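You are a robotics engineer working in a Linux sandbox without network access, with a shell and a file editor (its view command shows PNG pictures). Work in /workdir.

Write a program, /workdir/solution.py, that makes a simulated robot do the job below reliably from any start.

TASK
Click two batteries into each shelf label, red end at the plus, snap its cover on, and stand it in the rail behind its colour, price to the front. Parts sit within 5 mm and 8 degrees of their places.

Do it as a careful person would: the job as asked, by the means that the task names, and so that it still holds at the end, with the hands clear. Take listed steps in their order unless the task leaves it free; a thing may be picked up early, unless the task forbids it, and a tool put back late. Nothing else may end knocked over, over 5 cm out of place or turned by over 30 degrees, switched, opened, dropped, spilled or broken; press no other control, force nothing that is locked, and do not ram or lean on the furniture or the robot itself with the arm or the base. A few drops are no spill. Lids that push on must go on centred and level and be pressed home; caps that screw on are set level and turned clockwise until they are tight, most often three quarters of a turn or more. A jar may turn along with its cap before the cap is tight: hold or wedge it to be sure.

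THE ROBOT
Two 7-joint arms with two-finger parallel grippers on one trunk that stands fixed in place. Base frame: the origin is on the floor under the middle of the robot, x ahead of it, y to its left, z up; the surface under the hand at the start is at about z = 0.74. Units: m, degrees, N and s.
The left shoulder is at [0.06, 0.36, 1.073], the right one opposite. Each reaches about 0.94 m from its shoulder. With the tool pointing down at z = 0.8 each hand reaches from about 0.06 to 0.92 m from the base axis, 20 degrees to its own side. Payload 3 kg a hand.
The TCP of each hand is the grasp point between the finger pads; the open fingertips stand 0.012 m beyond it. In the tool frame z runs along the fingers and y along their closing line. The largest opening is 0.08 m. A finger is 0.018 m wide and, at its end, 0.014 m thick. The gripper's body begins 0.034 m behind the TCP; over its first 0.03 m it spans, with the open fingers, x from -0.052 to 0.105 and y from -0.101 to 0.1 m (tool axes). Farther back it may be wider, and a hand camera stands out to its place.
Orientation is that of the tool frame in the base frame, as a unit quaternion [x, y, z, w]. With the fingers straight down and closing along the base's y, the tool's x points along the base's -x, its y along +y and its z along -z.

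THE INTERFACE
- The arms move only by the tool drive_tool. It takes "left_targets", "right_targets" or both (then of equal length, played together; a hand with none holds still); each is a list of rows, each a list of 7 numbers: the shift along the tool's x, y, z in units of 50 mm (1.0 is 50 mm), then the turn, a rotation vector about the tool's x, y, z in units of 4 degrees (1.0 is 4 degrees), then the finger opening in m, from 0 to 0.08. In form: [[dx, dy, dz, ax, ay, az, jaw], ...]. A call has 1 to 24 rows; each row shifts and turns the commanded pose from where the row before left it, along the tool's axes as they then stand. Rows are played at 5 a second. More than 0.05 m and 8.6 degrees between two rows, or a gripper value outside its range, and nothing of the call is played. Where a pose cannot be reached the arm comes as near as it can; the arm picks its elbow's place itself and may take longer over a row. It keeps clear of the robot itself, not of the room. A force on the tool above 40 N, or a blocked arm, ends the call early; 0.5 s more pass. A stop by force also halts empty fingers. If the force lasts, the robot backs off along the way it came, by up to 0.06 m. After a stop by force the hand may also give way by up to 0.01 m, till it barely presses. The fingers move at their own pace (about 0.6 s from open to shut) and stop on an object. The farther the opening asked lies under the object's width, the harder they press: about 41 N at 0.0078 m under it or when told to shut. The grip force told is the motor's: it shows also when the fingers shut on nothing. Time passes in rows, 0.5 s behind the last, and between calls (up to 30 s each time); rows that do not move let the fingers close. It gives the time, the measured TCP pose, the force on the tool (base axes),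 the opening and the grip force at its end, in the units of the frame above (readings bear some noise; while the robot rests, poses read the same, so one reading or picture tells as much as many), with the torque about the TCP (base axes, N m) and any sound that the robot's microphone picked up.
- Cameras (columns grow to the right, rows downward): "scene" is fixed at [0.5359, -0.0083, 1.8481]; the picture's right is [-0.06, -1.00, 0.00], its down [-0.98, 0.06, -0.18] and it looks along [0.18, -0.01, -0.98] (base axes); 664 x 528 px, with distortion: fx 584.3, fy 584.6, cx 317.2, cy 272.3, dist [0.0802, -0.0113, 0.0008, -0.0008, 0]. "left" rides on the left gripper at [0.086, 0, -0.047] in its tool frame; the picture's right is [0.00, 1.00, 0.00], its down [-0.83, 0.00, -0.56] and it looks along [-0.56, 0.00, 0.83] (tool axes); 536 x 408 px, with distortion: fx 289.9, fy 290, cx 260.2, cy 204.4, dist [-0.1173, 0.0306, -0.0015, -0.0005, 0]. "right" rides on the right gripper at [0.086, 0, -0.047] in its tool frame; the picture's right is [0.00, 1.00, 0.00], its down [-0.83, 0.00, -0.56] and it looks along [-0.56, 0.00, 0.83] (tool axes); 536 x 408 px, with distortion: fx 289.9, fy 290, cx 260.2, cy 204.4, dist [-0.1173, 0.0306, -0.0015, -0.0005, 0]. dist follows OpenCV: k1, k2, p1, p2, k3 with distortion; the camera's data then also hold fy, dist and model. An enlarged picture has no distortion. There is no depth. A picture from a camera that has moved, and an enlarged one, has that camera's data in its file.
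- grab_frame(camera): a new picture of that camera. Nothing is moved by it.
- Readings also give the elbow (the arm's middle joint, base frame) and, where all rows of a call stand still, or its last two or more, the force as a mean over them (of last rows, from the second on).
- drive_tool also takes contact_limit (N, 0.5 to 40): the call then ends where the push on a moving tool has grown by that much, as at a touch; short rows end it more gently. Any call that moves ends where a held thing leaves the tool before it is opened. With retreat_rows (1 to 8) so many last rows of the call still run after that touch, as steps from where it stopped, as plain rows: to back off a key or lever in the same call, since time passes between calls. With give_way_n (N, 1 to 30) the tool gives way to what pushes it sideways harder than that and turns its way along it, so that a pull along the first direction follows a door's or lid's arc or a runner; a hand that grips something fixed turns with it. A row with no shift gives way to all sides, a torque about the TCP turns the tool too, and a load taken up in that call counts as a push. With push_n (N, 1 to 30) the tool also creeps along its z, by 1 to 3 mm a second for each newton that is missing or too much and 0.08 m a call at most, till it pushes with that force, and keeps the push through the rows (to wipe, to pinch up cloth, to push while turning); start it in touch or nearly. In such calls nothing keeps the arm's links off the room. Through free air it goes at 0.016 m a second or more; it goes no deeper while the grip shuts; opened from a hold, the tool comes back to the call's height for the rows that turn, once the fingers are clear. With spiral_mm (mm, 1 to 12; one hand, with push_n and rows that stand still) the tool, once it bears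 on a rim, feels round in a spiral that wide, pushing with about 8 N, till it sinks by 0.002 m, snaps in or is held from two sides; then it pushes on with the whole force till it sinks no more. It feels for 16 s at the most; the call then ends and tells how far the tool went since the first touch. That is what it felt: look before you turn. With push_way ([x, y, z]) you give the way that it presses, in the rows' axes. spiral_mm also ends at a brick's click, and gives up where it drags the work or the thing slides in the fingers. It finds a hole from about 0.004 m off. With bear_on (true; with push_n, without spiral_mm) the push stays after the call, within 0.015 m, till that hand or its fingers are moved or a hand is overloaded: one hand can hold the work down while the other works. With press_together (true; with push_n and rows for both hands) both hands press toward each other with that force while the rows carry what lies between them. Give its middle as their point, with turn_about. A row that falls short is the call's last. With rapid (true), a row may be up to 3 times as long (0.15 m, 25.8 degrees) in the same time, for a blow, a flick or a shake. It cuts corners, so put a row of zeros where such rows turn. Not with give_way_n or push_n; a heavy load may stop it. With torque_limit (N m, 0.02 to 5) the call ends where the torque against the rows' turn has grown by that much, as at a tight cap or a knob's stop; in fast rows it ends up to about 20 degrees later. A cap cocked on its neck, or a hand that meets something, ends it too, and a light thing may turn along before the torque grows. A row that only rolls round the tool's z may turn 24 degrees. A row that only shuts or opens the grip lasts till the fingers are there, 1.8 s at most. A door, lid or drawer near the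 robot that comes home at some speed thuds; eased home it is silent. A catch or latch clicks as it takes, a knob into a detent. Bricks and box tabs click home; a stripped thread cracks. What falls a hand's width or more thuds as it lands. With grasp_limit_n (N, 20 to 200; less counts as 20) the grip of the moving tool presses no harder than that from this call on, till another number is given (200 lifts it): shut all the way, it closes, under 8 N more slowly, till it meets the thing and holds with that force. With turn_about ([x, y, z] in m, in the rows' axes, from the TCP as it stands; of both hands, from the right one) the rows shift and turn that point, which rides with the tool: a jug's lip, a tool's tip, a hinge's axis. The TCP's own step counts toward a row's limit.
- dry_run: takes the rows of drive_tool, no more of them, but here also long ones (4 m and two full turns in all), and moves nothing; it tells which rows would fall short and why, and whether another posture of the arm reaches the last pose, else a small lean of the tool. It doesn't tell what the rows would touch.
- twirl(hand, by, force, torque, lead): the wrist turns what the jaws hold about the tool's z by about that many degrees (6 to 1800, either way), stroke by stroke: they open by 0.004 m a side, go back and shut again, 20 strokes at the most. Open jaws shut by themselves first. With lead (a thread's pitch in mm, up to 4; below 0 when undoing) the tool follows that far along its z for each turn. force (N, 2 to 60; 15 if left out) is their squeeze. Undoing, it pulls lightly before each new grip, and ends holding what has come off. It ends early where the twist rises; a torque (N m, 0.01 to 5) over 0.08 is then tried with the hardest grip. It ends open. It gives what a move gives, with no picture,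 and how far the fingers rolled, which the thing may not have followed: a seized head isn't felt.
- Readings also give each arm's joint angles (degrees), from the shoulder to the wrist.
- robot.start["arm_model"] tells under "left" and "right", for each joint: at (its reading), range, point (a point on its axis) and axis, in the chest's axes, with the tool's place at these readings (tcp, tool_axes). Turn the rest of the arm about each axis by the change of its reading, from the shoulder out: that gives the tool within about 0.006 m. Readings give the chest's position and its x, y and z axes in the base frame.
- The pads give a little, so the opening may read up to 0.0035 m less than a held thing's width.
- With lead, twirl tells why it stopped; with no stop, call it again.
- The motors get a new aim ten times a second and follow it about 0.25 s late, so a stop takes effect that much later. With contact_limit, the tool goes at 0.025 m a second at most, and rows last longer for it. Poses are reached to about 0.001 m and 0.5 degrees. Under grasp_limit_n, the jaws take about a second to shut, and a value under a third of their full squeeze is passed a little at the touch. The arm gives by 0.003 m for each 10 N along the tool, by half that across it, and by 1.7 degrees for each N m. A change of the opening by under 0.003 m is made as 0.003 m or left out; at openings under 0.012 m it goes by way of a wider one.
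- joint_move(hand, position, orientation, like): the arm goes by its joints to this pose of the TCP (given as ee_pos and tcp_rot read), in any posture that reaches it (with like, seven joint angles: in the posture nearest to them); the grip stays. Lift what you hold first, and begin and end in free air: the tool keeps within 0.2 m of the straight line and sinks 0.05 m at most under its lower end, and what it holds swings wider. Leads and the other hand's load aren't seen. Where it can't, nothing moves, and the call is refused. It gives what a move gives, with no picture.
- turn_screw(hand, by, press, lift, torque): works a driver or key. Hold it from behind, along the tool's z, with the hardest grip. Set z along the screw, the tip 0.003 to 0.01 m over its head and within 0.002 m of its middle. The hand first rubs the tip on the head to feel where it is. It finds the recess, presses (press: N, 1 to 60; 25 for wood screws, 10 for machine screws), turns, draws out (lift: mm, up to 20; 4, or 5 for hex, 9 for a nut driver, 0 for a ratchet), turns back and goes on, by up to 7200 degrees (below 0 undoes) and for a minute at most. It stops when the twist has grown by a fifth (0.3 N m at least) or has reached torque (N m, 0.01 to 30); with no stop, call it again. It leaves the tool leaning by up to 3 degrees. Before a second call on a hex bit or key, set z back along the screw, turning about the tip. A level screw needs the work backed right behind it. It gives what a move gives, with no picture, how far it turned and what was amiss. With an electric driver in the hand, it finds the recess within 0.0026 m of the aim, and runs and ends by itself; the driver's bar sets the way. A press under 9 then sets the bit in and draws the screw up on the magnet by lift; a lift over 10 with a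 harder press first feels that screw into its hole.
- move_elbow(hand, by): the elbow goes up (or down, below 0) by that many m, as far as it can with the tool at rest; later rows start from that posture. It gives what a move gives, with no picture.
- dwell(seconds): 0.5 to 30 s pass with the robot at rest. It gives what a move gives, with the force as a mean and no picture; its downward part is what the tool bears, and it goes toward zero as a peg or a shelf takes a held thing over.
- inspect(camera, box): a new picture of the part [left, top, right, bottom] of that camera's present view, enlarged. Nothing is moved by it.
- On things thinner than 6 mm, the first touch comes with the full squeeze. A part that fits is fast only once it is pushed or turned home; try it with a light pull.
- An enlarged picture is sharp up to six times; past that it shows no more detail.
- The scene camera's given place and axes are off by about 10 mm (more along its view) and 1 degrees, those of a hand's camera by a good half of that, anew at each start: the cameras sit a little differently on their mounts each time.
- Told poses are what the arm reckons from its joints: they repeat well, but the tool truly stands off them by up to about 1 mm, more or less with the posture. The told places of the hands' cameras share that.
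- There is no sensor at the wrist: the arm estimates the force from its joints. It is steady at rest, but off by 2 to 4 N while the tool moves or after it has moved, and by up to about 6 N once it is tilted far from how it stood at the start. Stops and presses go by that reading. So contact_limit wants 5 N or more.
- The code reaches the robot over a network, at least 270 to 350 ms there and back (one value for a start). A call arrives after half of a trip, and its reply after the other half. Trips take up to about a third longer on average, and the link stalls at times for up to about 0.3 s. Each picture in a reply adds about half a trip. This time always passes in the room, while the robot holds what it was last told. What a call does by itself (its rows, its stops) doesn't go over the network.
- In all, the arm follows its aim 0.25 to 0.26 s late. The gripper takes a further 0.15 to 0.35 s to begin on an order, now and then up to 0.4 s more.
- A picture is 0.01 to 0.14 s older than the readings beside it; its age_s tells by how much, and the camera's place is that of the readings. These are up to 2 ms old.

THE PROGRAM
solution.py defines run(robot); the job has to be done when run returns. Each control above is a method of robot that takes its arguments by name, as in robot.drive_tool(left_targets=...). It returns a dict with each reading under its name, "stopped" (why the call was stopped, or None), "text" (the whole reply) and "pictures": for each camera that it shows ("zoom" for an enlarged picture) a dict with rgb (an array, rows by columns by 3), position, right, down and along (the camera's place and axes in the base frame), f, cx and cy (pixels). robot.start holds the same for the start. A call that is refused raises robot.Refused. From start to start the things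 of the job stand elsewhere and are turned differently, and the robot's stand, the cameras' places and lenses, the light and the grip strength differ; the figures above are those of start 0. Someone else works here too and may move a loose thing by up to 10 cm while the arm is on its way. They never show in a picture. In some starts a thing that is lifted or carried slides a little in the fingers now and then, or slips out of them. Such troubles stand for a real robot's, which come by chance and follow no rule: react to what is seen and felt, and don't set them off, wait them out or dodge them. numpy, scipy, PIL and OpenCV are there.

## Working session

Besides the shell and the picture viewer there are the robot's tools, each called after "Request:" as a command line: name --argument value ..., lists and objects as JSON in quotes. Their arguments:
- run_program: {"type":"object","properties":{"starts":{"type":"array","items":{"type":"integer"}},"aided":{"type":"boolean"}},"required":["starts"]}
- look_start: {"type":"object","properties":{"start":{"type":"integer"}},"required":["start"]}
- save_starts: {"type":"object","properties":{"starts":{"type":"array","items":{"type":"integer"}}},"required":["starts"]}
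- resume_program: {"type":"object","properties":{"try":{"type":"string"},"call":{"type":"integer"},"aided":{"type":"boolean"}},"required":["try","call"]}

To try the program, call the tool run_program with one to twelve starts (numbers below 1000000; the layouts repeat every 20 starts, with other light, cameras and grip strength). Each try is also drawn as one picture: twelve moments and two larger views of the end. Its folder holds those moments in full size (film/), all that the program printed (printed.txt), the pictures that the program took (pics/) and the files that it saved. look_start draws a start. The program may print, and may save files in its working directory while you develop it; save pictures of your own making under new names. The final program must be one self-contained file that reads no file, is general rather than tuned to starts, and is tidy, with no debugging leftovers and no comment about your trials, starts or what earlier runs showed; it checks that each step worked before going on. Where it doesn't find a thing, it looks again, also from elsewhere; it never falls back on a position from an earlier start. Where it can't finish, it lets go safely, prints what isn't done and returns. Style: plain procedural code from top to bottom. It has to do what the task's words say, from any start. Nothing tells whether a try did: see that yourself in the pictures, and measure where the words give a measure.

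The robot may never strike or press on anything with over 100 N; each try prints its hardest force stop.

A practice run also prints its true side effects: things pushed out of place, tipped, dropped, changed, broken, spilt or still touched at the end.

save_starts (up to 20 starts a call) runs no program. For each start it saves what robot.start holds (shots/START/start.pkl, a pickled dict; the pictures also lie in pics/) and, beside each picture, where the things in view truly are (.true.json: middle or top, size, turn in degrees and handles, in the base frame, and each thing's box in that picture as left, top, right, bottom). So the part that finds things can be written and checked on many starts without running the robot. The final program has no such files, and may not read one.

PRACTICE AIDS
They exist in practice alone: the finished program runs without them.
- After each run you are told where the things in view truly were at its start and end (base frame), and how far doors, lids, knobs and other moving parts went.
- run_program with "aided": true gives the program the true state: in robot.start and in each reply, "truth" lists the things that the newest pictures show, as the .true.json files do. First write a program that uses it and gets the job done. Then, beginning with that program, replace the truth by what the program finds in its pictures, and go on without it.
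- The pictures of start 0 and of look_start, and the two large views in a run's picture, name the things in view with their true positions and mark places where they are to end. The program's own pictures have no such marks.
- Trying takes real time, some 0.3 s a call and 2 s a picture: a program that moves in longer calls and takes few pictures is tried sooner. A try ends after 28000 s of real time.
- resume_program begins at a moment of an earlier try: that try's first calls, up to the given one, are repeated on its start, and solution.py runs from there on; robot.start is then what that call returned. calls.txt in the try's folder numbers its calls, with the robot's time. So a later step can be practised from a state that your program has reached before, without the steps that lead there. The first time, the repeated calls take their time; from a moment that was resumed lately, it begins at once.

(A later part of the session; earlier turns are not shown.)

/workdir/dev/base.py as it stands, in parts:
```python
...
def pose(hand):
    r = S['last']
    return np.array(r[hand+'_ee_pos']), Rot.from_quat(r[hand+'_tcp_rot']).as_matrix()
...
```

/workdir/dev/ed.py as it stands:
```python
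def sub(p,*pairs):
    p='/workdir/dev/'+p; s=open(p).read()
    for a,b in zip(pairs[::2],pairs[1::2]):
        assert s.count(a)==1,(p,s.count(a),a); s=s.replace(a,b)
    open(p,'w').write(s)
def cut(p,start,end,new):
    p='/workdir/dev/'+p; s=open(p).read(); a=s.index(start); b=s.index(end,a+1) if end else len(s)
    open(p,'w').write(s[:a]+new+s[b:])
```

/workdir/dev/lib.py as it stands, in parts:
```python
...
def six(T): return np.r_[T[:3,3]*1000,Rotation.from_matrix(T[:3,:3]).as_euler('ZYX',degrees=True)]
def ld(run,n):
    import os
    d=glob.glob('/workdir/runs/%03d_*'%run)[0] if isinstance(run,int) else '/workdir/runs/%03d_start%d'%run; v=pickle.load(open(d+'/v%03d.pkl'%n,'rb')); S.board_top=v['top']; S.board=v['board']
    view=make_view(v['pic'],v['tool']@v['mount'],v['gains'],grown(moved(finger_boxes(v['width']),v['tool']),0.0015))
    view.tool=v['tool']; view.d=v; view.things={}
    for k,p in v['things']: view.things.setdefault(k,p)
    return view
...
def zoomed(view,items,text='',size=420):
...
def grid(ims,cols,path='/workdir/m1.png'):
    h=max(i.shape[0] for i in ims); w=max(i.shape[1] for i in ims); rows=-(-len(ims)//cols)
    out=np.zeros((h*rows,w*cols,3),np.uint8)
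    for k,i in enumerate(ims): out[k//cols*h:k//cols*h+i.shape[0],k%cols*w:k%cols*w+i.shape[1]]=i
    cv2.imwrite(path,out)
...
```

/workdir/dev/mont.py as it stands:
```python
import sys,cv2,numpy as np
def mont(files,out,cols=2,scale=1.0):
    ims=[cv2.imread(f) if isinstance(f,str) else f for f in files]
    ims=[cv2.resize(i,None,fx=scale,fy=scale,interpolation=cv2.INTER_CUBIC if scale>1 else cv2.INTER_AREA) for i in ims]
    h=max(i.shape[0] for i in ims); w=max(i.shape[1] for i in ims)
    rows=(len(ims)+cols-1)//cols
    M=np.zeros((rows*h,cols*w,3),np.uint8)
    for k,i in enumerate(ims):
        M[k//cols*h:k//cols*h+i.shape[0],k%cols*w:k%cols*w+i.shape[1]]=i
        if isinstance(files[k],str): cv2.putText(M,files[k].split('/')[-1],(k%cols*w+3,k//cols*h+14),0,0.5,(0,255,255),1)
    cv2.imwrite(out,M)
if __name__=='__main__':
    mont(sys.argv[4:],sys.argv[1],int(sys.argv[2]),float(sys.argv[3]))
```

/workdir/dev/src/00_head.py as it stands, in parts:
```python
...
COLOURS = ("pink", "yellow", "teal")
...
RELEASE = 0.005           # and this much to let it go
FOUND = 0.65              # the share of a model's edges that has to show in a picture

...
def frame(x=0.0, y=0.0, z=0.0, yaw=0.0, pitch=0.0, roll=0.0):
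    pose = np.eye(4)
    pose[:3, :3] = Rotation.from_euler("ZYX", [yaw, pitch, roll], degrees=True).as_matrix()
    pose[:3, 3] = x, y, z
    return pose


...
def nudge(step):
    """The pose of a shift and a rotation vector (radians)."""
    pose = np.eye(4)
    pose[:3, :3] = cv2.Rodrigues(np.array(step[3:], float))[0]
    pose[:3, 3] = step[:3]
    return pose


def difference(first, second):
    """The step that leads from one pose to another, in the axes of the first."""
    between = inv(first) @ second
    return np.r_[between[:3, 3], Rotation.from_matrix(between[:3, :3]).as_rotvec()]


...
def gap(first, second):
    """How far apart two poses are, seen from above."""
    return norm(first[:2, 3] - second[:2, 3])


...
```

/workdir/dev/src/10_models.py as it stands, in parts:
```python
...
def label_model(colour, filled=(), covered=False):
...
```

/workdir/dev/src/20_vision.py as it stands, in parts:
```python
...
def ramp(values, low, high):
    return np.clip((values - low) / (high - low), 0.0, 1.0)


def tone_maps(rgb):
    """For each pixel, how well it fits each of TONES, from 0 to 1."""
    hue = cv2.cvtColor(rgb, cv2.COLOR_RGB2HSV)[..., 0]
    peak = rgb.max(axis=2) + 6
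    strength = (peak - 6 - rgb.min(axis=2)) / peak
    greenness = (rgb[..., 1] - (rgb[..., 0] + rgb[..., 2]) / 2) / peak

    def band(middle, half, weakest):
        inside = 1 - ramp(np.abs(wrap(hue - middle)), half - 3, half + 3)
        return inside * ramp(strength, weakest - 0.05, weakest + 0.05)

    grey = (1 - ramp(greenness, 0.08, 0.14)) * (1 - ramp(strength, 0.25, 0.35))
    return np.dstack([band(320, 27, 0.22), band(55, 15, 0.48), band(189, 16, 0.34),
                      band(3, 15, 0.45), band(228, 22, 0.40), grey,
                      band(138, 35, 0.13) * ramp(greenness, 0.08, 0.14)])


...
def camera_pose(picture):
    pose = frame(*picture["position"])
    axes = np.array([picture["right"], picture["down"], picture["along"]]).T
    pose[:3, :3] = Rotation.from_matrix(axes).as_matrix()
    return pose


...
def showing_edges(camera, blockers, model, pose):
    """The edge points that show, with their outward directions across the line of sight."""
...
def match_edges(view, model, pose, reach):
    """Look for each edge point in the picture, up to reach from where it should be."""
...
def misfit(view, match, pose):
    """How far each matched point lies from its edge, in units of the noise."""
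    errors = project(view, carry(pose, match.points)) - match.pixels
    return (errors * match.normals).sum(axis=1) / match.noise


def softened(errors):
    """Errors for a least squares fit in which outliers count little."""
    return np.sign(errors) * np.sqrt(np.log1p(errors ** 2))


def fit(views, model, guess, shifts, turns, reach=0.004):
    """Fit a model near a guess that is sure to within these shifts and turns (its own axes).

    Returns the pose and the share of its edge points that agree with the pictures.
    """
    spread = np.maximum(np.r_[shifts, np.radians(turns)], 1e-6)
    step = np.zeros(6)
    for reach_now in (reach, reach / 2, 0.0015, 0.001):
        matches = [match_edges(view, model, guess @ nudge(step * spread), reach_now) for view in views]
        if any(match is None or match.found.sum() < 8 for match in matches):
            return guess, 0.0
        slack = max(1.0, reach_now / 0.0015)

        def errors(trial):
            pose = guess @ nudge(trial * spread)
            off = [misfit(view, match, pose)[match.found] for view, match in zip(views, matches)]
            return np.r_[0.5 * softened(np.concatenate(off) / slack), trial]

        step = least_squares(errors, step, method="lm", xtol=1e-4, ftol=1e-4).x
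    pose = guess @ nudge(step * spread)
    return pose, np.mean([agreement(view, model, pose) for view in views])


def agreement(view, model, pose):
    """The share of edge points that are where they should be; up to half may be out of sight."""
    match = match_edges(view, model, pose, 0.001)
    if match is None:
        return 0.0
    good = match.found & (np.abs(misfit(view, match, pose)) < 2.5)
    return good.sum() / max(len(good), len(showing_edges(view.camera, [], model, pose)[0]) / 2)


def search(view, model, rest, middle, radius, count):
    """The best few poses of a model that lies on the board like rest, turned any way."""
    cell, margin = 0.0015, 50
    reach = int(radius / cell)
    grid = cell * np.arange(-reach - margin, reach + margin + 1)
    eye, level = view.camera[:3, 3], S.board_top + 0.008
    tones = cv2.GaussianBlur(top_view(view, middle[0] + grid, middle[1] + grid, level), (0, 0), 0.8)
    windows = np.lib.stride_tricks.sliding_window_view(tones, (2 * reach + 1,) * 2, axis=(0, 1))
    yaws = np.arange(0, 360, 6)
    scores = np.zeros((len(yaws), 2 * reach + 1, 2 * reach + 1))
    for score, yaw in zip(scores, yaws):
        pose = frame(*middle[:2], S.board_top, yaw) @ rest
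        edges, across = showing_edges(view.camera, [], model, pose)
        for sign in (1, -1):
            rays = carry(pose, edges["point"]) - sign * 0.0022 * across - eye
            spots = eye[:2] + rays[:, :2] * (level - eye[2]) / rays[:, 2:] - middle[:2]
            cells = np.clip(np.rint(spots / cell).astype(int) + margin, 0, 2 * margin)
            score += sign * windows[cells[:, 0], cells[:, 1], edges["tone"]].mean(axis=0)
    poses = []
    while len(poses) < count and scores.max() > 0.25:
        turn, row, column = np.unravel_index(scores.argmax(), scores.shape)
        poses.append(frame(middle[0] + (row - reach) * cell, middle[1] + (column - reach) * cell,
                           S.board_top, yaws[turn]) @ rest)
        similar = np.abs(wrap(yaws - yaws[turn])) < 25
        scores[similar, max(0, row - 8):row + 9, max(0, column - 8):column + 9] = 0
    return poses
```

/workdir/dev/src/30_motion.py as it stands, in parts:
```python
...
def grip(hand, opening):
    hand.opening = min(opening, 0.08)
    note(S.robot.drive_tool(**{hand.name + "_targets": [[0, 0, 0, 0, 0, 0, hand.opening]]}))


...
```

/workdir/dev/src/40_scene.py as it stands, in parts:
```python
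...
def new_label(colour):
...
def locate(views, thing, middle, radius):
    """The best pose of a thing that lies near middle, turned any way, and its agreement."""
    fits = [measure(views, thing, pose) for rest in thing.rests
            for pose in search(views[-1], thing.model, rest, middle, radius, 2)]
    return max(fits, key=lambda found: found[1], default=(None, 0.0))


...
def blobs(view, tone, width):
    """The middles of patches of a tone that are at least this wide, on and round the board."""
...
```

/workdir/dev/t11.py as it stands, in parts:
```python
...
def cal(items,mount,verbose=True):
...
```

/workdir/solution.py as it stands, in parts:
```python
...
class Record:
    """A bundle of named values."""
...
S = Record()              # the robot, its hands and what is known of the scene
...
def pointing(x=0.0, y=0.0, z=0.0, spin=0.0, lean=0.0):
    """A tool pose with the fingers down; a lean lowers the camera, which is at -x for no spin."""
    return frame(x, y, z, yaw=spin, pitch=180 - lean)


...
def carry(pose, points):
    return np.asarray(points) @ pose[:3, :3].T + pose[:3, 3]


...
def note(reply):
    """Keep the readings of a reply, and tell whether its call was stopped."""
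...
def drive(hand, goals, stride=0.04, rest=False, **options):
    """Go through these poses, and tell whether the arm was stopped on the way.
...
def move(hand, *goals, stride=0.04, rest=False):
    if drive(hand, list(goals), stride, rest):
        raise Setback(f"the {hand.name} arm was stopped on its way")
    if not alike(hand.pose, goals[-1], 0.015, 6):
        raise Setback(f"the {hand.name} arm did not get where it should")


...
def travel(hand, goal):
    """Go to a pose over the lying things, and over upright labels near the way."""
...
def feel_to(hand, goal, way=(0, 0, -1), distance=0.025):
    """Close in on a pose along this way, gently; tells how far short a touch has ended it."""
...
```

```bash
cd /workdir/dev; cat > t14.py <<'E'
exec(open('t11.py').read().split("if __name__")[0])
import io,contextlib
for st in (13,0,10,8):
  r=(12,st)
  for ns in ((5,6,7,8,9),(10,11,12,13,14)):
    for use in (0,1):
        vs=[ld(r,n) for n in ns]
        N=np.mean([difference(frame(0.086,0,-0.047,90,0,-34.2),inv(v.tool)@camera_pose(v.d['pic'])) for v in vs],0); N=frame(0.086,0,-0.047,90,0,-34.2)@nudge(N)
        if use:
            for v in vs: v.tool=camera_pose(v.d['pic'])@inv(N)
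        k=min([k for k in vs[0].things if 'label' in k],key=lambda k:gap(vs[0].things[k],vs[3].tool))
        b=io.StringIO()
        with contextlib.redirect_stdout(b): M=cal([(v,k,label_model(k.split()[0])) for v in vs],N)
        L=b.getvalue().split('\n'); R=np.array([[float(x) for x in l.split('[')[1].split(']')[0].split()] for l in L[2:7]])
        print(st,ns[0],'cam' if use else 'tcp',six(M),'rms',np.sqrt((R**2).mean(0))[:4],L[1].split('[')[1][:32])
E
python3 t14.py
```

```text
13 5 tcp [ 82.37  -1.24 -51.14  90.4    0.12 -34.15] rms [0.1  0.2  0.13 0.1 ]  536.   -209.78  747.91   -0.45 
13 5 cam [ 82.43  -1.3  -50.69  90.81   0.3  -34.43] rms [0.05 0.1  0.13 0.06]  537.05 -209.85  747.7    -0.87 
13 10 tcp [ 80.21   1.57 -46.09  88.44   0.72 -34.55] rms [0.2  0.07 0.52 0.12] 535.91  10.26 747.94   1.21  -0.
13 10 cam [ 79.96   2.79 -46.38  88.79   0.37 -34.61] rms [0.19 0.09 0.54 0.05] 536.25   9.72 748.39   0.94  -0.
0 5 tcp [ 73.64  -0.43 -41.54  89.99   0.33 -34.21] rms [0.18 0.39 0.53 0.19]  698.85 -200.41  747.57   63.27 
0 5 cam [ 74.14   1.1  -42.57  91.21   0.41 -33.97] rms [0.18 0.17 0.42 0.2 ]  697.6  -200.89  748.03   62.07 
0 10 tcp [ 90.43  -3.   -54.01  89.16  -0.15 -34.67] rms [0.86 0.61 0.82 0.18] 699.55  26.34 747.87  -8.62  -0.
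0 10 cam [ 90.3   -2.59 -54.28  89.15  -0.31 -34.49] rms [0.88 0.67 0.67 0.11] 699.17  26.57 747.72  -8.58  -0.
10 5 tcp [ 84.05  -2.28 -46.22  89.56  -0.4  -34.79] rms [0.11 0.1  0.45 0.04]  586.48 -210.08  748.6     0.48 
10 5 cam [ 83.07  -3.23 -45.65  89.88  -0.08 -34.5 ] rms [0.16 0.1  0.46 0.03]  586.9  -210.95  747.64    0.09 
10 10 tcp [ 84.54  -0.44 -54.66  90.94   1.74 -33.42] rms [0.48 0.46 1.16 0.23]  574.7   -16.58  748.76 -170.32 
10 10 cam [ 84.44  -2.62 -54.63  89.8    1.77 -33.38] rms [0.38 0.29 1.08 0.14]  574.28  -17.08  748.6  -169.14 
8 5 tcp [ 85.61  -2.4  -52.96  91.66   0.97 -34.38] rms [0.12 0.15 0.29 0.1 ]  487.06 -181.55  748.27 -178.12 
8 5 cam [ 85.55  -3.56 -52.3   91.43   1.05 -34.51] rms [0.21 0.14 0.4  0.09]  487.83 -182.3   747.77 -177.91 
8 10 tcp [ 81.42  -3.52 -44.46  92.01   0.62 -34.55] rms [0.23 0.07 0.35 0.08]  506.18   45.23  748.63 -111.03 
8 10 cam [ 81.23  -6.03 -44.8   89.96   0.24 -34.65] rms [0.12 0.09 0.31 0.06]  506.23   44.53  749.13 -108.96 
```

```bash
cd /workdir; cat dev/src/*.py > solution.py; cat >> solution.py <<'E'


def run(robot):
    np.set_printoptions(precision=1, suppress=True, linewidth=200)
    S.robot, S.snapped, S.board_top = robot, False, 0.7479
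    S.left, S.right = S.hands = [Record(name=name, side=side, shoulder=np.array([0.06, 0.36 * side, 1.073]), opening=0.067,
               load=None, parked=False, level=None, gains=None) for name, side in (("left", 1), ("right", -1))]
    S.labels = []
    note(robot.start)
    L, R = S.hands
    for h in S.hands: h.first_joints = h.joints
    f = open('log.txt', 'w')
    def P(*a): print(*a, file=f, flush=True)
    def jaw(h, o, **k):
        h.opening = o
        r = robot.drive_tool(**{h.name + '_targets': [[0, 0, 0, 0, 0, 0, o]]}, grasp_limit_n=20); note(r)
        if 'heard' in r['text']: P([l for l in r['text'].split('\n') if 'heard' in l])
        return r
    def side(r): return (np.array(r['left_wrist_force']) - np.array(r['right_wrist_force'])) @ L.pose[:3, 1] / 2
    move(L, frame(z=0.0029) @ L.pose, rest=True)
    jaw(L, 0)
    hold = inv(pointing(0.003, 0, 0.0172, 180))
    move(L, frame(z=0.03) @ L.pose)
    meeting = frame(0.523, 0.016, 0.868, yaw=90, pitch=55)
    travel(L, meeting @ inv(hold))
    lab = L.pose @ hold
    G = lambda x, y, z, lean: frame(-0.029 + x, y, z, pitch=-90) @ pointing(lean=lean)
    R.opening = 0.08
    travel(R, lab @ G(0, 0, 0.006, 12) @ frame(z=-0.06))
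    R.opening = 0.069
    feel_to(R, lab @ G(0, 0, 0.006, 12), (lab @ G(0, 0, 0.006, 12))[:3, 2])
    rng = np.random.default_rng(3)
    bad = 0
    for n in range(90):
        d = rng.uniform((-2, -0.7, 2, 12), (2, 0.7, 7, 18 if n % 3 else 30))
        move(R, lab @ G(d[0] / 1000, d[1] / 1000, d[2] / 1000, d[3]), stride=0.01)
        zero = side(S.robot.dwell(seconds=0.5)) if n % 10 == 0 else zero
        jaw(R, 0); w = R.width
        r = jaw(R, 0.071); s = side(r) - zero
        P(n, d, 'w', w, R.width, L.width, 'side %.1f' % s, 'STUCK' if abs(s) > 4.5 else '')
        for k in range(6):
            if abs(s) < 4.5: break
            bad += 1
            here = R.pose.copy()
            drive(R, [here @ frame(z=0.003), here], 0.003); jaw(R, 0)
            s = side(jaw(R, 0.071)) - zero; P('    again %.1f' % s)
        if abs(s) > 4.5 or bad > 12: break
    grasp = G(0, 0, 0.004, 12)
    move(R, lab @ grasp, stride=0.01, rest=True)
    jaw(R, 0); R.load = True
    P('left opens', side(jaw(L, 0.075)))
    move(L, L.pose @ frame(z=-0.08), stride=0.02)
    move(L, pointing(0.42, 0.43, 0.99))
    stand = frame(0.678 - 0.004, -0.1, 0.7605 + 0.038 - 0.0005, pitch=90)
    move(R, frame(-0.07, 0, 0.09) @ stand @ grasp, frame(z=0.03) @ stand @ grasp, stride=0.025)
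    def truth():
        r = robot.grab_frame(camera='right')
        t = min([t for t in r['truth'] if t['name'] == 'shelf label'], key=lambda t: norm(np.array(t['centre']) - R.pose[:3, 3]))
        return carry(inv(R.pose), t['centre']) * 1000, t['yaw'], t['tilt'], [(t['centre'], t['yaw']) for t in r['truth'] if 'rail' in t['name']]
    P(truth())
    for d in [(0, 0, 0), (1, 0, 0), (-1, 0, 0), (2, 0, 0), (-2, 0, 0), (0, 1, 0), (0, -1, 0), (0, 2.5, 0), (0, -2.5, 0), (0, 0, 1.5), (0, 0, -1.5), (1.5, 1.5, 1), (-3, 0, 0), (3, 0, 0)]:
        goal = frame(d[0] / 1000, d[1] / 1000, 0.001) @ stand @ frame(roll=d[2]) @ grasp
        short = feel_to(R, goal, distance=0.02)
        P(d, 'short %.1f' % (short * 1000), (R.pose[:3, 3] - goal[:3, 3]) * 1000, R.push)
        if short > 0.003:
            t0 = S.robot.dwell(seconds=0.5)['time']
            r = robot.drive_tool(right_targets=[[0, 0, 0, 0, 0, 0, 0]] * 2, push_n=6, spiral_mm=3, push_way=(-R.pose[2, :3]).tolist()); note(r)
            P('   spiral %.0fs' % (r['time'] - t0), (R.pose[:3, 3] - goal[:3, 3]) * 1000, r['right_wrist_force'], [l[:300] for l in r['text'].split('\n') if l and not l.startswith(('left', 'right', 'chest', 'time'))])
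        move(R, frame(z=0.022) @ frame(z=goal[2, 3] - R.pose[2, 3]) @ R.pose, stride=0.008)
        P('      ', truth())
E
```

```text
(no output)
```

Request:
resume_program --try "012_start13" --call 149 --aided true

```text
start 13: the program ran to its end; ended at 860 s after 379 calls; force stops 0; side effects: el yellow is still touched; el cover2 is still touched; picture: runs/017_start13/film.png
truly, at the start (base frame, m): shelf label middle [0.536, -0.21, 0.755], turned 90.0 degrees; shelf label middle [0.536, 0.01, 0.755], turned 90.0 degrees; shelf label middle [0.536, -0.1, 0.755], turned 90.0 degrees; battery middle [0.663, 0.26, 0.761], turned -90.0 degrees; battery middle [0.663, 0.16, 0.761], turned 90.0 degrees; battery cover middle [0.673, -0.36, 0.755], turned -90.0 degrees; battery middle [0.583, 0.26, 0.761], turned 90.0 degrees; battery middle [0.583, 0.16, 0.761], turned -90.0 degrees; battery cover middle [0.567, -0.467, 0.755], turned -173.0 degrees; battery middle [0.503, 0.26, 0.761], turned -90.0 degrees; battery middle [0.503, 0.16, 0.761], turned 90.0 degrees; battery cover middle [0.493, -0.36, 0.755], turned -90.0 degrees; green kit board middle [0.583, -0.1, 0.749], turned -90.0 degrees; label rail middle [0.678, -0.1, 0.761], turned -90.0 degrees; shelf label leaflet middle [0.921, -0.101, 0.873], turned -100.0 degrees
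truly, at the end (base frame, m): shelf label middle [0.682, -0.1, 0.822], turned 90.0 degrees; shelf label middle [0.536, -0.1, 0.755], turned 90.0 degrees; battery middle [0.663, 0.26, 0.761], turned -90.0 degrees; battery middle [0.663, 0.16, 0.761], turned 90.0 degrees; battery cover middle [0.673, -0.36, 0.755], turned -90.0 degrees; battery middle [0.583, 0.26, 0.761], turned 90.0 degrees; battery middle [0.583, 0.16, 0.761], turned -90.0 degrees; battery cover middle [0.567, -0.467, 0.755], turned -173.0 degrees; battery cover middle [0.69, -0.1, 0.829], turned -90.0 degrees; label rail middle [0.678, -0.1, 0.761], turned -90.0 degrees; green kit board middle [0.583, -0.1, 0.749], turned -90.0 degrees; shelf label leaflet middle [0.921, -0.101, 0.873], turned -100.0 degrees
```

```bash
cd /workdir; f=$(ls -d runs/* | tail -1)/log.txt; grep -c ' w ' $f; grep ' w ' $f | awk '{for(i=1;i<=NF;i++) if($i=="side") printf "%s ", $(i+1)}'; echo; grep -v -e 'side [-0-9.]* $' $f | cut -c1-420 | head -70
```

```text
90
-0.1 0.8 0.8 0.1 0.2 -0.8 0.2 -0.1 0.3 -0.8 -0.0 0.0 0.7 0.8 0.5 -0.1 1.3 1.6 0.1 0.2 -0.2 -0.9 -0.6 -0.5 -0.5 -0.4 0.6 0.1 0.8 0.3 -1.2 -0.5 0.1 0.3 -0.4 -0.4 -0.4 -0.6 -0.8 -1.2 -0.5 -0.1 0.7 1.6 0.9 1.0 1.7 1.5 0.9 1.1 -0.2 -0.0 0.9 0.2 0.2 0.8 0.4 -0.1 0.3 0.9 0.1 -0.2 -0.7 -0.6 0.2 0.3 -0.3 -0.8 -0.5 -0.8 0.1 -0.3 0.4 0.5 0.8 0.4 0.0 0.2 -0.1 0.7 -0.1 -0.6 -0.9 -0.5 -1.3 -0.8 -0.9 -1.3 -0.6 0.0 
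left opens -2.9815600349343576
(array([ 2.1, -0.2, 30.7]), 90.0, 88, [([0.678, -0.1, 0.761], -90.0)])
(0, 0, 0) short 14.7 [ 0.8  0.6 14.7] -1.2
   spiral 5s [-1.4  0.4 -0.4] [-1.5, 0.6, 0.8] ['the right tool went since the first touch: [-0.0022, 0.0, -0.0148]', 'stopped in row 2 (right hand): it sank and bears again, or is held from two sides; the commanded pose is now the measured one']
       (array([ 2. ,  0.2, 30.2]), 90.0, 88, [([0.678, -0.1, 0.761], -90.0)])
(1, 0, 0) short 14.5 [ 0.3  0.4 14.5] 0.8
   spiral 5s [-2.3  0.9 -0.3] [-0.4, 0.2, 0.6] ['the right tool went since the first touch: [-0.0027, 0.0006, -0.0149]', 'stopped in row 2 (right hand): it sank and bears again, or is held from two sides; the commanded pose is now the measured one']
       (array([ 2.4, -0.1, 30.1]), 90.0, 88, [([0.678, -0.1, 0.761], -90.0)])
(-1, 0, 0) short -0.3 [ 0.1  0.1 -0.3] -0.9
       (array([ 2.5, -0.2, 29.6]), 90.0, 89, [([0.678, -0.1, 0.761], -90.0)])
(2, 0, 0) short 14.4 [ 0.2 -0.2 14.4] -1.2
   spiral 5s [-2.4 -0.1 -0.6] [-0.3, -1.1, 1.4] ['the right tool went since the first touch: [-0.0028, 0.0, -0.015]', 'stopped in row 2 (right hand): it sank and bears again, or is held from two sides; the commanded pose is now the measured one']
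       (array([ 2.7, -0.2, 30.1]), 90.0, 89, [([0.678, -0.1, 0.761], -90.0)])
(-2, 0, 0) short 0.6 [-0.6  0.6  0.6] 0.1
       (array([ 1.6,  0.1, 29.6]), 90.0, 87, [([0.678, -0.1, 0.761], -90.0)])
(0, 1, 0) short 14.1 [ 0.3  0.3 14.1] -0.3
   spiral 5s [-2.2  0.4 -0.5] [0.8, 0.1, 0.3] ['the right tool went since the first touch: [-0.0025, 0.0, -0.0147]', 'stopped in row 2 (right hand): it sank and bears again, or is held from two sides; the commanded pose is now the measured one']
       (array([ 2.1, -0.8, 29.2]), 90.0, 88, [([0.678, -0.1, 0.761], -90.0)])
(0, -1, 0) short 14.0 [ 0.   0.2 14. ] 0.3
   spiral 6s [-1.2  1.1 -1.1] [-1.2, -0.9, -0.5] ['the right tool went since the first touch: [-0.0014, 0.0007, -0.0148]', 'stopped in row 2 (right hand): it sank and bears again, or is held from two sides; the commanded pose is now the measured one']
       (array([ 1.7, -0. , 29.3]), 90.0, 88, [([0.678, -0.1, 0.761], -90.0)])
(0, 2.5, 0) short 12.4 [-0.1 -0.3 12.4] -2.3
   spiral 3s [ 0.8 -1.3 -1. ] [-1.1, -0.5, 1.1] ['the right tool went since the first touch: [0.0009, -0.0004, -0.0125]', 'stopped in row 2 (right hand): it sank and bears again, or is held from two sides; the commanded pose is now the measured one']
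       (array([ 3.1, -0.5, 28.5]), 90.0, 90, [([0.678, -0.1, 0.761], -90.0)])
(0, -2.5, 0) short 13.7 [ 0.4  0.1 13.7] -0.5
   spiral 6s [ 0.   2.8 -1. ] [-0.6, -0.1, 1.0] ['the right tool went since the first touch: [-0.0005, 0.0027, -0.0148]', 'stopped in row 2 (right hand): it sank and bears again, or is held from two sides; the commanded pose is now the measured one']
       (array([ 2.7, -0.7, 28.7]), 90.0, 90, [([0.678, -0.1, 0.761], -90.0)])
(0, 0, 1.5) short 11.7 [ 0.5  0.2 11.7] 1.0
   spiral 6s [-0.4  1.8 -1.1] [-0.2, 0.0, 0.7] ['the right tool went since the first touch: [-0.001, 0.0015, -0.0129]', 'stopped in row 2 (right hand): it sank and bears again, or is held from two sides; the commanded pose is now the measured one']
       (array([ 2.2,  0.1, 28.6]), 90.0, 89, [([0.678, -0.099, 0.761], -90.0)])
(0, 0, -1.5) short 13.6 [ 0.2  0.5 13.6] 0.1
   spiral 6s [-0.8  0.1 -1.3] [-1.0, -0.1, 0.2] ['the right tool went since the first touch: [-0.0011, -0.0001, -0.0148]', 'stopped in row 2 (right hand): it sank and bears again, or is held from two sides; the commanded pose is now the measured one']
       (array([ 2. , -0.1, 29. ]), 90.0, 88, [([0.678, -0.099, 0.761], -90.0)])
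(1.5, 1.5, 1) short 13.4 [ 0.5 -0.  13.4] 0.4
   spiral 6s [-0.7  1.1 -1.2] [-1.6, -0.1, 0.7] ['the right tool went since the first touch: [-0.0013, 0.0012, -0.0147]', 'stopped in row 2 (right hand): it sank and bears again, or is held from two sides; the commanded pose is now the measured one']
       (array([ 2.3,  0.2, 27.9]), 90.0, 90, [([0.678, -0.099, 0.761], -90.0)])
(-3, 0, 0) short 13.4 [ 0.8  0.2 13.4] 0.1
   spiral 5s [ 2.9 -0.2 -1.6] [-0.4, 0.8, -0.8] ['the right tool went since the first touch: [0.0026, -0.0009, -0.015]', 'stopped in row 2 (right hand): it sank and bears again, or is held from two sides; the commanded pose is now the measured one']
       (array([ 2.8, -0.3, 28.7]), 90.0, 90, [([0.678, -0.1, 0.761], -90.0)])
(3, 0, 0) short 13.4 [ 0.6 -0.6 13.4] -0.3
   spiral 5s [-1.   0.3 -1.5] [-0.7, 0.1, -0.4] ['the right tool went since the first touch: [-0.0018, 0.0005, -0.0149]', 'stopped in row 2 (right hand): it sank and bears again, or is held from two sides; the commanded pose is now the measured one']
       (array([ 3.4,  0.3, 27.7]), 90.0, 91, [([0.678, -0.1, 0.761], -90.0)])
```

```bash
cd /workdir/dev; python3 - <<'E'
exec(open('lib.py').read())
r=(12,13); ims=[]
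S.labels=[new_label(c) for c in COLOURS]
for n in (45,46):
    v=ld(r,n); tag=S.labels[1].tag
    for m in blobs(v,'yellow',0.008):
        p,s=locate([v],tag,m,0.03); print(n,m,None if p is None else six(p),s)
        if p is not None and s>0.6: ims.append(zoomed(v,[(tag.model,p)],'%d %.2f'%(n,s),350))
for n in (54,55):
    v=ld(r,n); L=S.labels[2]
    for m in blobs(v,'teal',0.008):
        for g in search(v,L.model,frame(),m,0.04,2):
            p,s=fit([v],L.model,g,(0.01,0.01,0.006),(1,1,8)); q,t=fit([v],L.model,g,(0.005,0.005,0),(0,0,5))
            print(n,m,six(p),round(s,2),six(q)[[0,1,3]],round(t,2))
            if s>0.7: ims+=[zoomed(v,[(L.model,p)],'free %.2f'%s,350),zoomed(v,[(L.model,q)],'flat %.2f'%t,350)]
grid(ims[:8],4)
E
```

```text
45 [ 0.65 -0.07] [645.01 -92.65 760.42 165.83   0.     0.  ] 0.967741935483871
45 [ 0.65 -0.11] [645.01 -92.65 760.42 165.81   0.     0.  ] 0.967741935483871
46 [ 0.66 -0.11] [ 651.18 -102.24  760.42  179.56   -0.      0.  ] 1.0
54 [ 0.54 -0.07] [539.32 -98.85 743.15  91.24  -0.22  -0.3 ] 0.9 [537.   -96.1   91.67] 0.76
54 [ 0.54 -0.07] [539.18 -99.35 743.12 -88.14   0.59   0.44] 0.47 [536.89 -96.22 -88.44] 0.34
54 [ 0.55 -0.11] [538.98 -98.38 743.89  91.48  -0.11  -0.26] 0.9 [537.   -96.09  91.56] 0.76
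54 [ 0.55 -0.11] [539.26 -99.31 743.09 -87.93   0.43   0.5 ] 0.47 [536.88 -96.23 -88.45] 0.35
54 [ 0.51 -0.13] [538.98 -98.38 743.89  91.48  -0.11  -0.26] 0.9 [537.   -96.09  91.56] 0.76
54 [ 0.51 -0.13] [539.14 -99.26 743.22 -88.11   0.48   0.44] 0.47 [536.87 -96.25 -88.49] 0.36
54 [ 0.51 -0.07] [538.89 -98.13 744.23  91.31  -0.01  -0.18] 0.9 [536.97 -96.1   91.61] 0.76
54 [ 0.51 -0.07] [539.37 -99.36 742.97 -87.82   0.37   0.55] 0.47 [536.89 -96.27 -88.45] 0.35
54 [ 0.56 -0.09] [539.21 -98.37 743.8   91.1    0.    -0.13] 0.91 [536.9 -96.1  91.4] 0.76
54 [ 0.56 -0.09] [539.08 -99.25 743.36 -88.36   0.71   0.41] 0.46 [536.85 -96.26 -88.63] 0.36
54 [ 0.51 -0.1 ] [539.06 -98.35 743.9   91.22  -0.11  -0.19] 0.92 [536.96 -96.09  91.55] 0.76
54 [ 0.51 -0.1 ] [539.17 -99.39 743.04 -88.18   0.54   0.4 ] 0.46 [536.84 -96.26 -88.61] 0.36
55 [ 0.55 -0.08] [536.94 -97.74 744.44  89.16  -0.04  -0.08] 0.91 [535.23 -99.31  89.37] 0.9
55 [ 0.55 -0.08] [536.58 -98.07 745.56 -90.91  -0.61   0.53] 0.49 [535.33 -98.83 -90.69] 0.46
55 [ 0.55 -0.11] [536.89 -97.77 744.5   89.16  -0.06  -0.12] 0.91 [535.21 -99.32  89.39] 0.91
55 [ 0.55 -0.11] [536.66 -98.02 745.48 -90.93  -0.59   0.53] 0.49 [535.46 -98.81 -90.93] 0.48
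55 [ 0.52 -0.08] [536.82 -97.79 744.56  89.21   0.    -0.05] 0.91 [535.22 -99.31  89.39] 0.9
55 [ 0.52 -0.08] [536.31 -98.19 745.82 -90.67  -0.74   0.4 ] 0.48 [535.42 -98.81 -90.91] 0.48
55 [ 0.51 -0.13] [536.82 -97.79 744.56  89.21   0.    -0.05] 0.91 [535.22 -99.31  89.39] 0.9
55 [ 0.51 -0.13] [ 535.66 -114.76  746.38  -90.47   -0.34   -0.2 ] 0.49 [ 534.99 -115.37  -90.62] 0.5
```

View /workdir/m1.png

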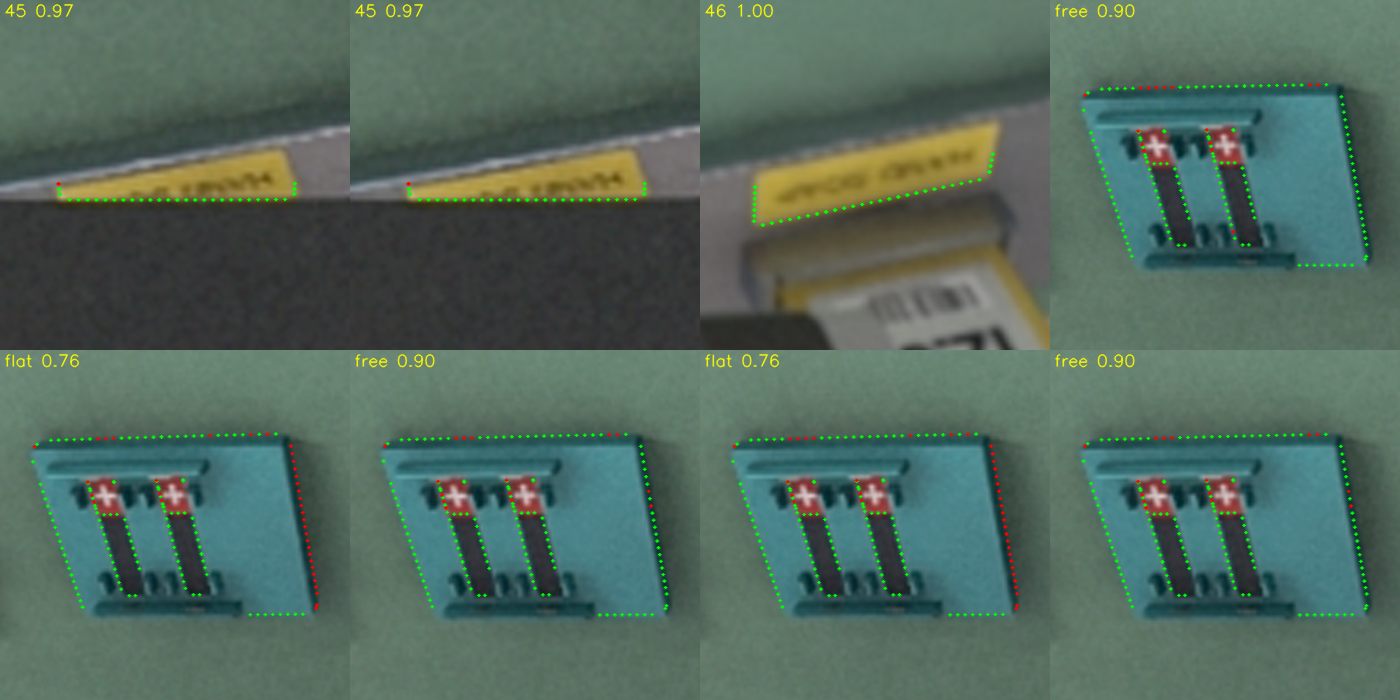

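```bash
cd /workdir/dev; cat ed.py; python3 - <<'E'
from ed import *
sub('src/00_head.py','''FOUND = 0.65 ''','''SQUEEZE = 20              # newtons; the cover's walls are thin
FOUND = 0.65 ''')
sub('src/20_vision.py','''    return np.dstack([band(320, 27, 0.22), band(55, 15, 0.48), band(189, 16, 0.34),
                      band(3, 15, 0.45), band(228, 22, 0.40), grey,
                      band(138, 35, 0.13) * ramp(greenness, 0.08, 0.14)])''','''    red = band(3, 15, 0.47)
    return np.dstack([band(327, 34, 0.22) * (1 - red), band(55, 15, 0.48), band(189, 16, 0.34),
                      red, band(228, 22, 0.40), grey,
                      band(138, 35, 0.13) * ramp(greenness, 0.08, 0.14)])''')
cut('src/20_vision.py','def fit(views','def agreement','''def fit(view, model, guess, shifts, turns, reach=0.004):
    """Fit a model near a guess that is sure to within these shifts and turns (its own axes).

    Returns the pose and the share of its edge points that agree with the picture.
    """
    spread = np.maximum(np.r_[shifts, np.radians(turns)], 1e-6)
    step = np.zeros(6)
    for reach_now in (reach, reach / 2, 0.0015, 0.001):
        match = match_edges(view, model, guess @ nudge(step * spread), reach_now)
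        if match is None or match.found.sum() < 8:
            return guess, 0.0
        slack = max(1.0, reach_now / 0.0015)

        def errors(trial):
            off = misfit(view, match, guess @ nudge(trial * spread))[match.found]
            return np.r_[0.5 * softened(off / slack), trial]

        step = least_squares(errors, step, method="lm", xtol=1e-4, ftol=1e-4).x
    pose = guess @ nudge(step * spread)
    return pose, agreement(view, model, pose)


def surest(fits):
    """Of several poses, each with its share, the one that agrees best."""
    return max(fits, key=lambda found: found[1], default=(None, 0.0))


''')
sub('src/20_vision.py','''def search(view, model, rest, middle, radius, count):
    """The best few poses of a model that lies on the board like rest, turned any way."""''','''def search(view, thing, rest, middle, radius):
    """The two best poses of a thing that lies near middle as rest says, turned any of its ways."""''',
'''    yaws = np.arange(0, 360, 6)
''','''    yaws = np.arange(-thing.turn, thing.turn, 6)
''','showing_edges(view.camera, [], model, pose)\n        for sign','showing_edges(view.camera, [], thing.model, pose)\n        for sign','len(poses) < count','len(poses) < 2')
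sub('src/30_motion.py','''    note(S.robot.drive_tool(**{hand.name + "_targets": [[0, 0, 0, 0, 0, 0, hand.opening]]}))
''','''    note(S.robot.drive_tool(**{hand.name + "_targets": [[0, 0, 0, 0, 0, 0, hand.opening]]},
                            grasp_limit_n=SQUEEZE))
''')
E
tail -c 300 src/20_vision.py | cat -A | tail -5
```

```text
def sub(p,*pairs):
    p='/workdir/dev/'+p; s=open(p).read()
    for a,b in zip(pairs[::2],pairs[1::2]):
        assert s.count(a)==1,(p,s.count(a),a); s=s.replace(a,b)
    open(p,'w').write(s)
def cut(p,start,end,new):
    p='/workdir/dev/'+p; s=open(p).read(); a=s.index(start); b=s.index(end,a+1) if end else len(s)
    open(p,'w').write(s[:a]+new+s[b:])
        similar = np.abs(wrap(yaws - yaws[turn])) < 25$
        scores[similar, max(0, row - 8):row + 9, max(0, column - 8):column + 9] = 0$
    return poses$
$
$
```

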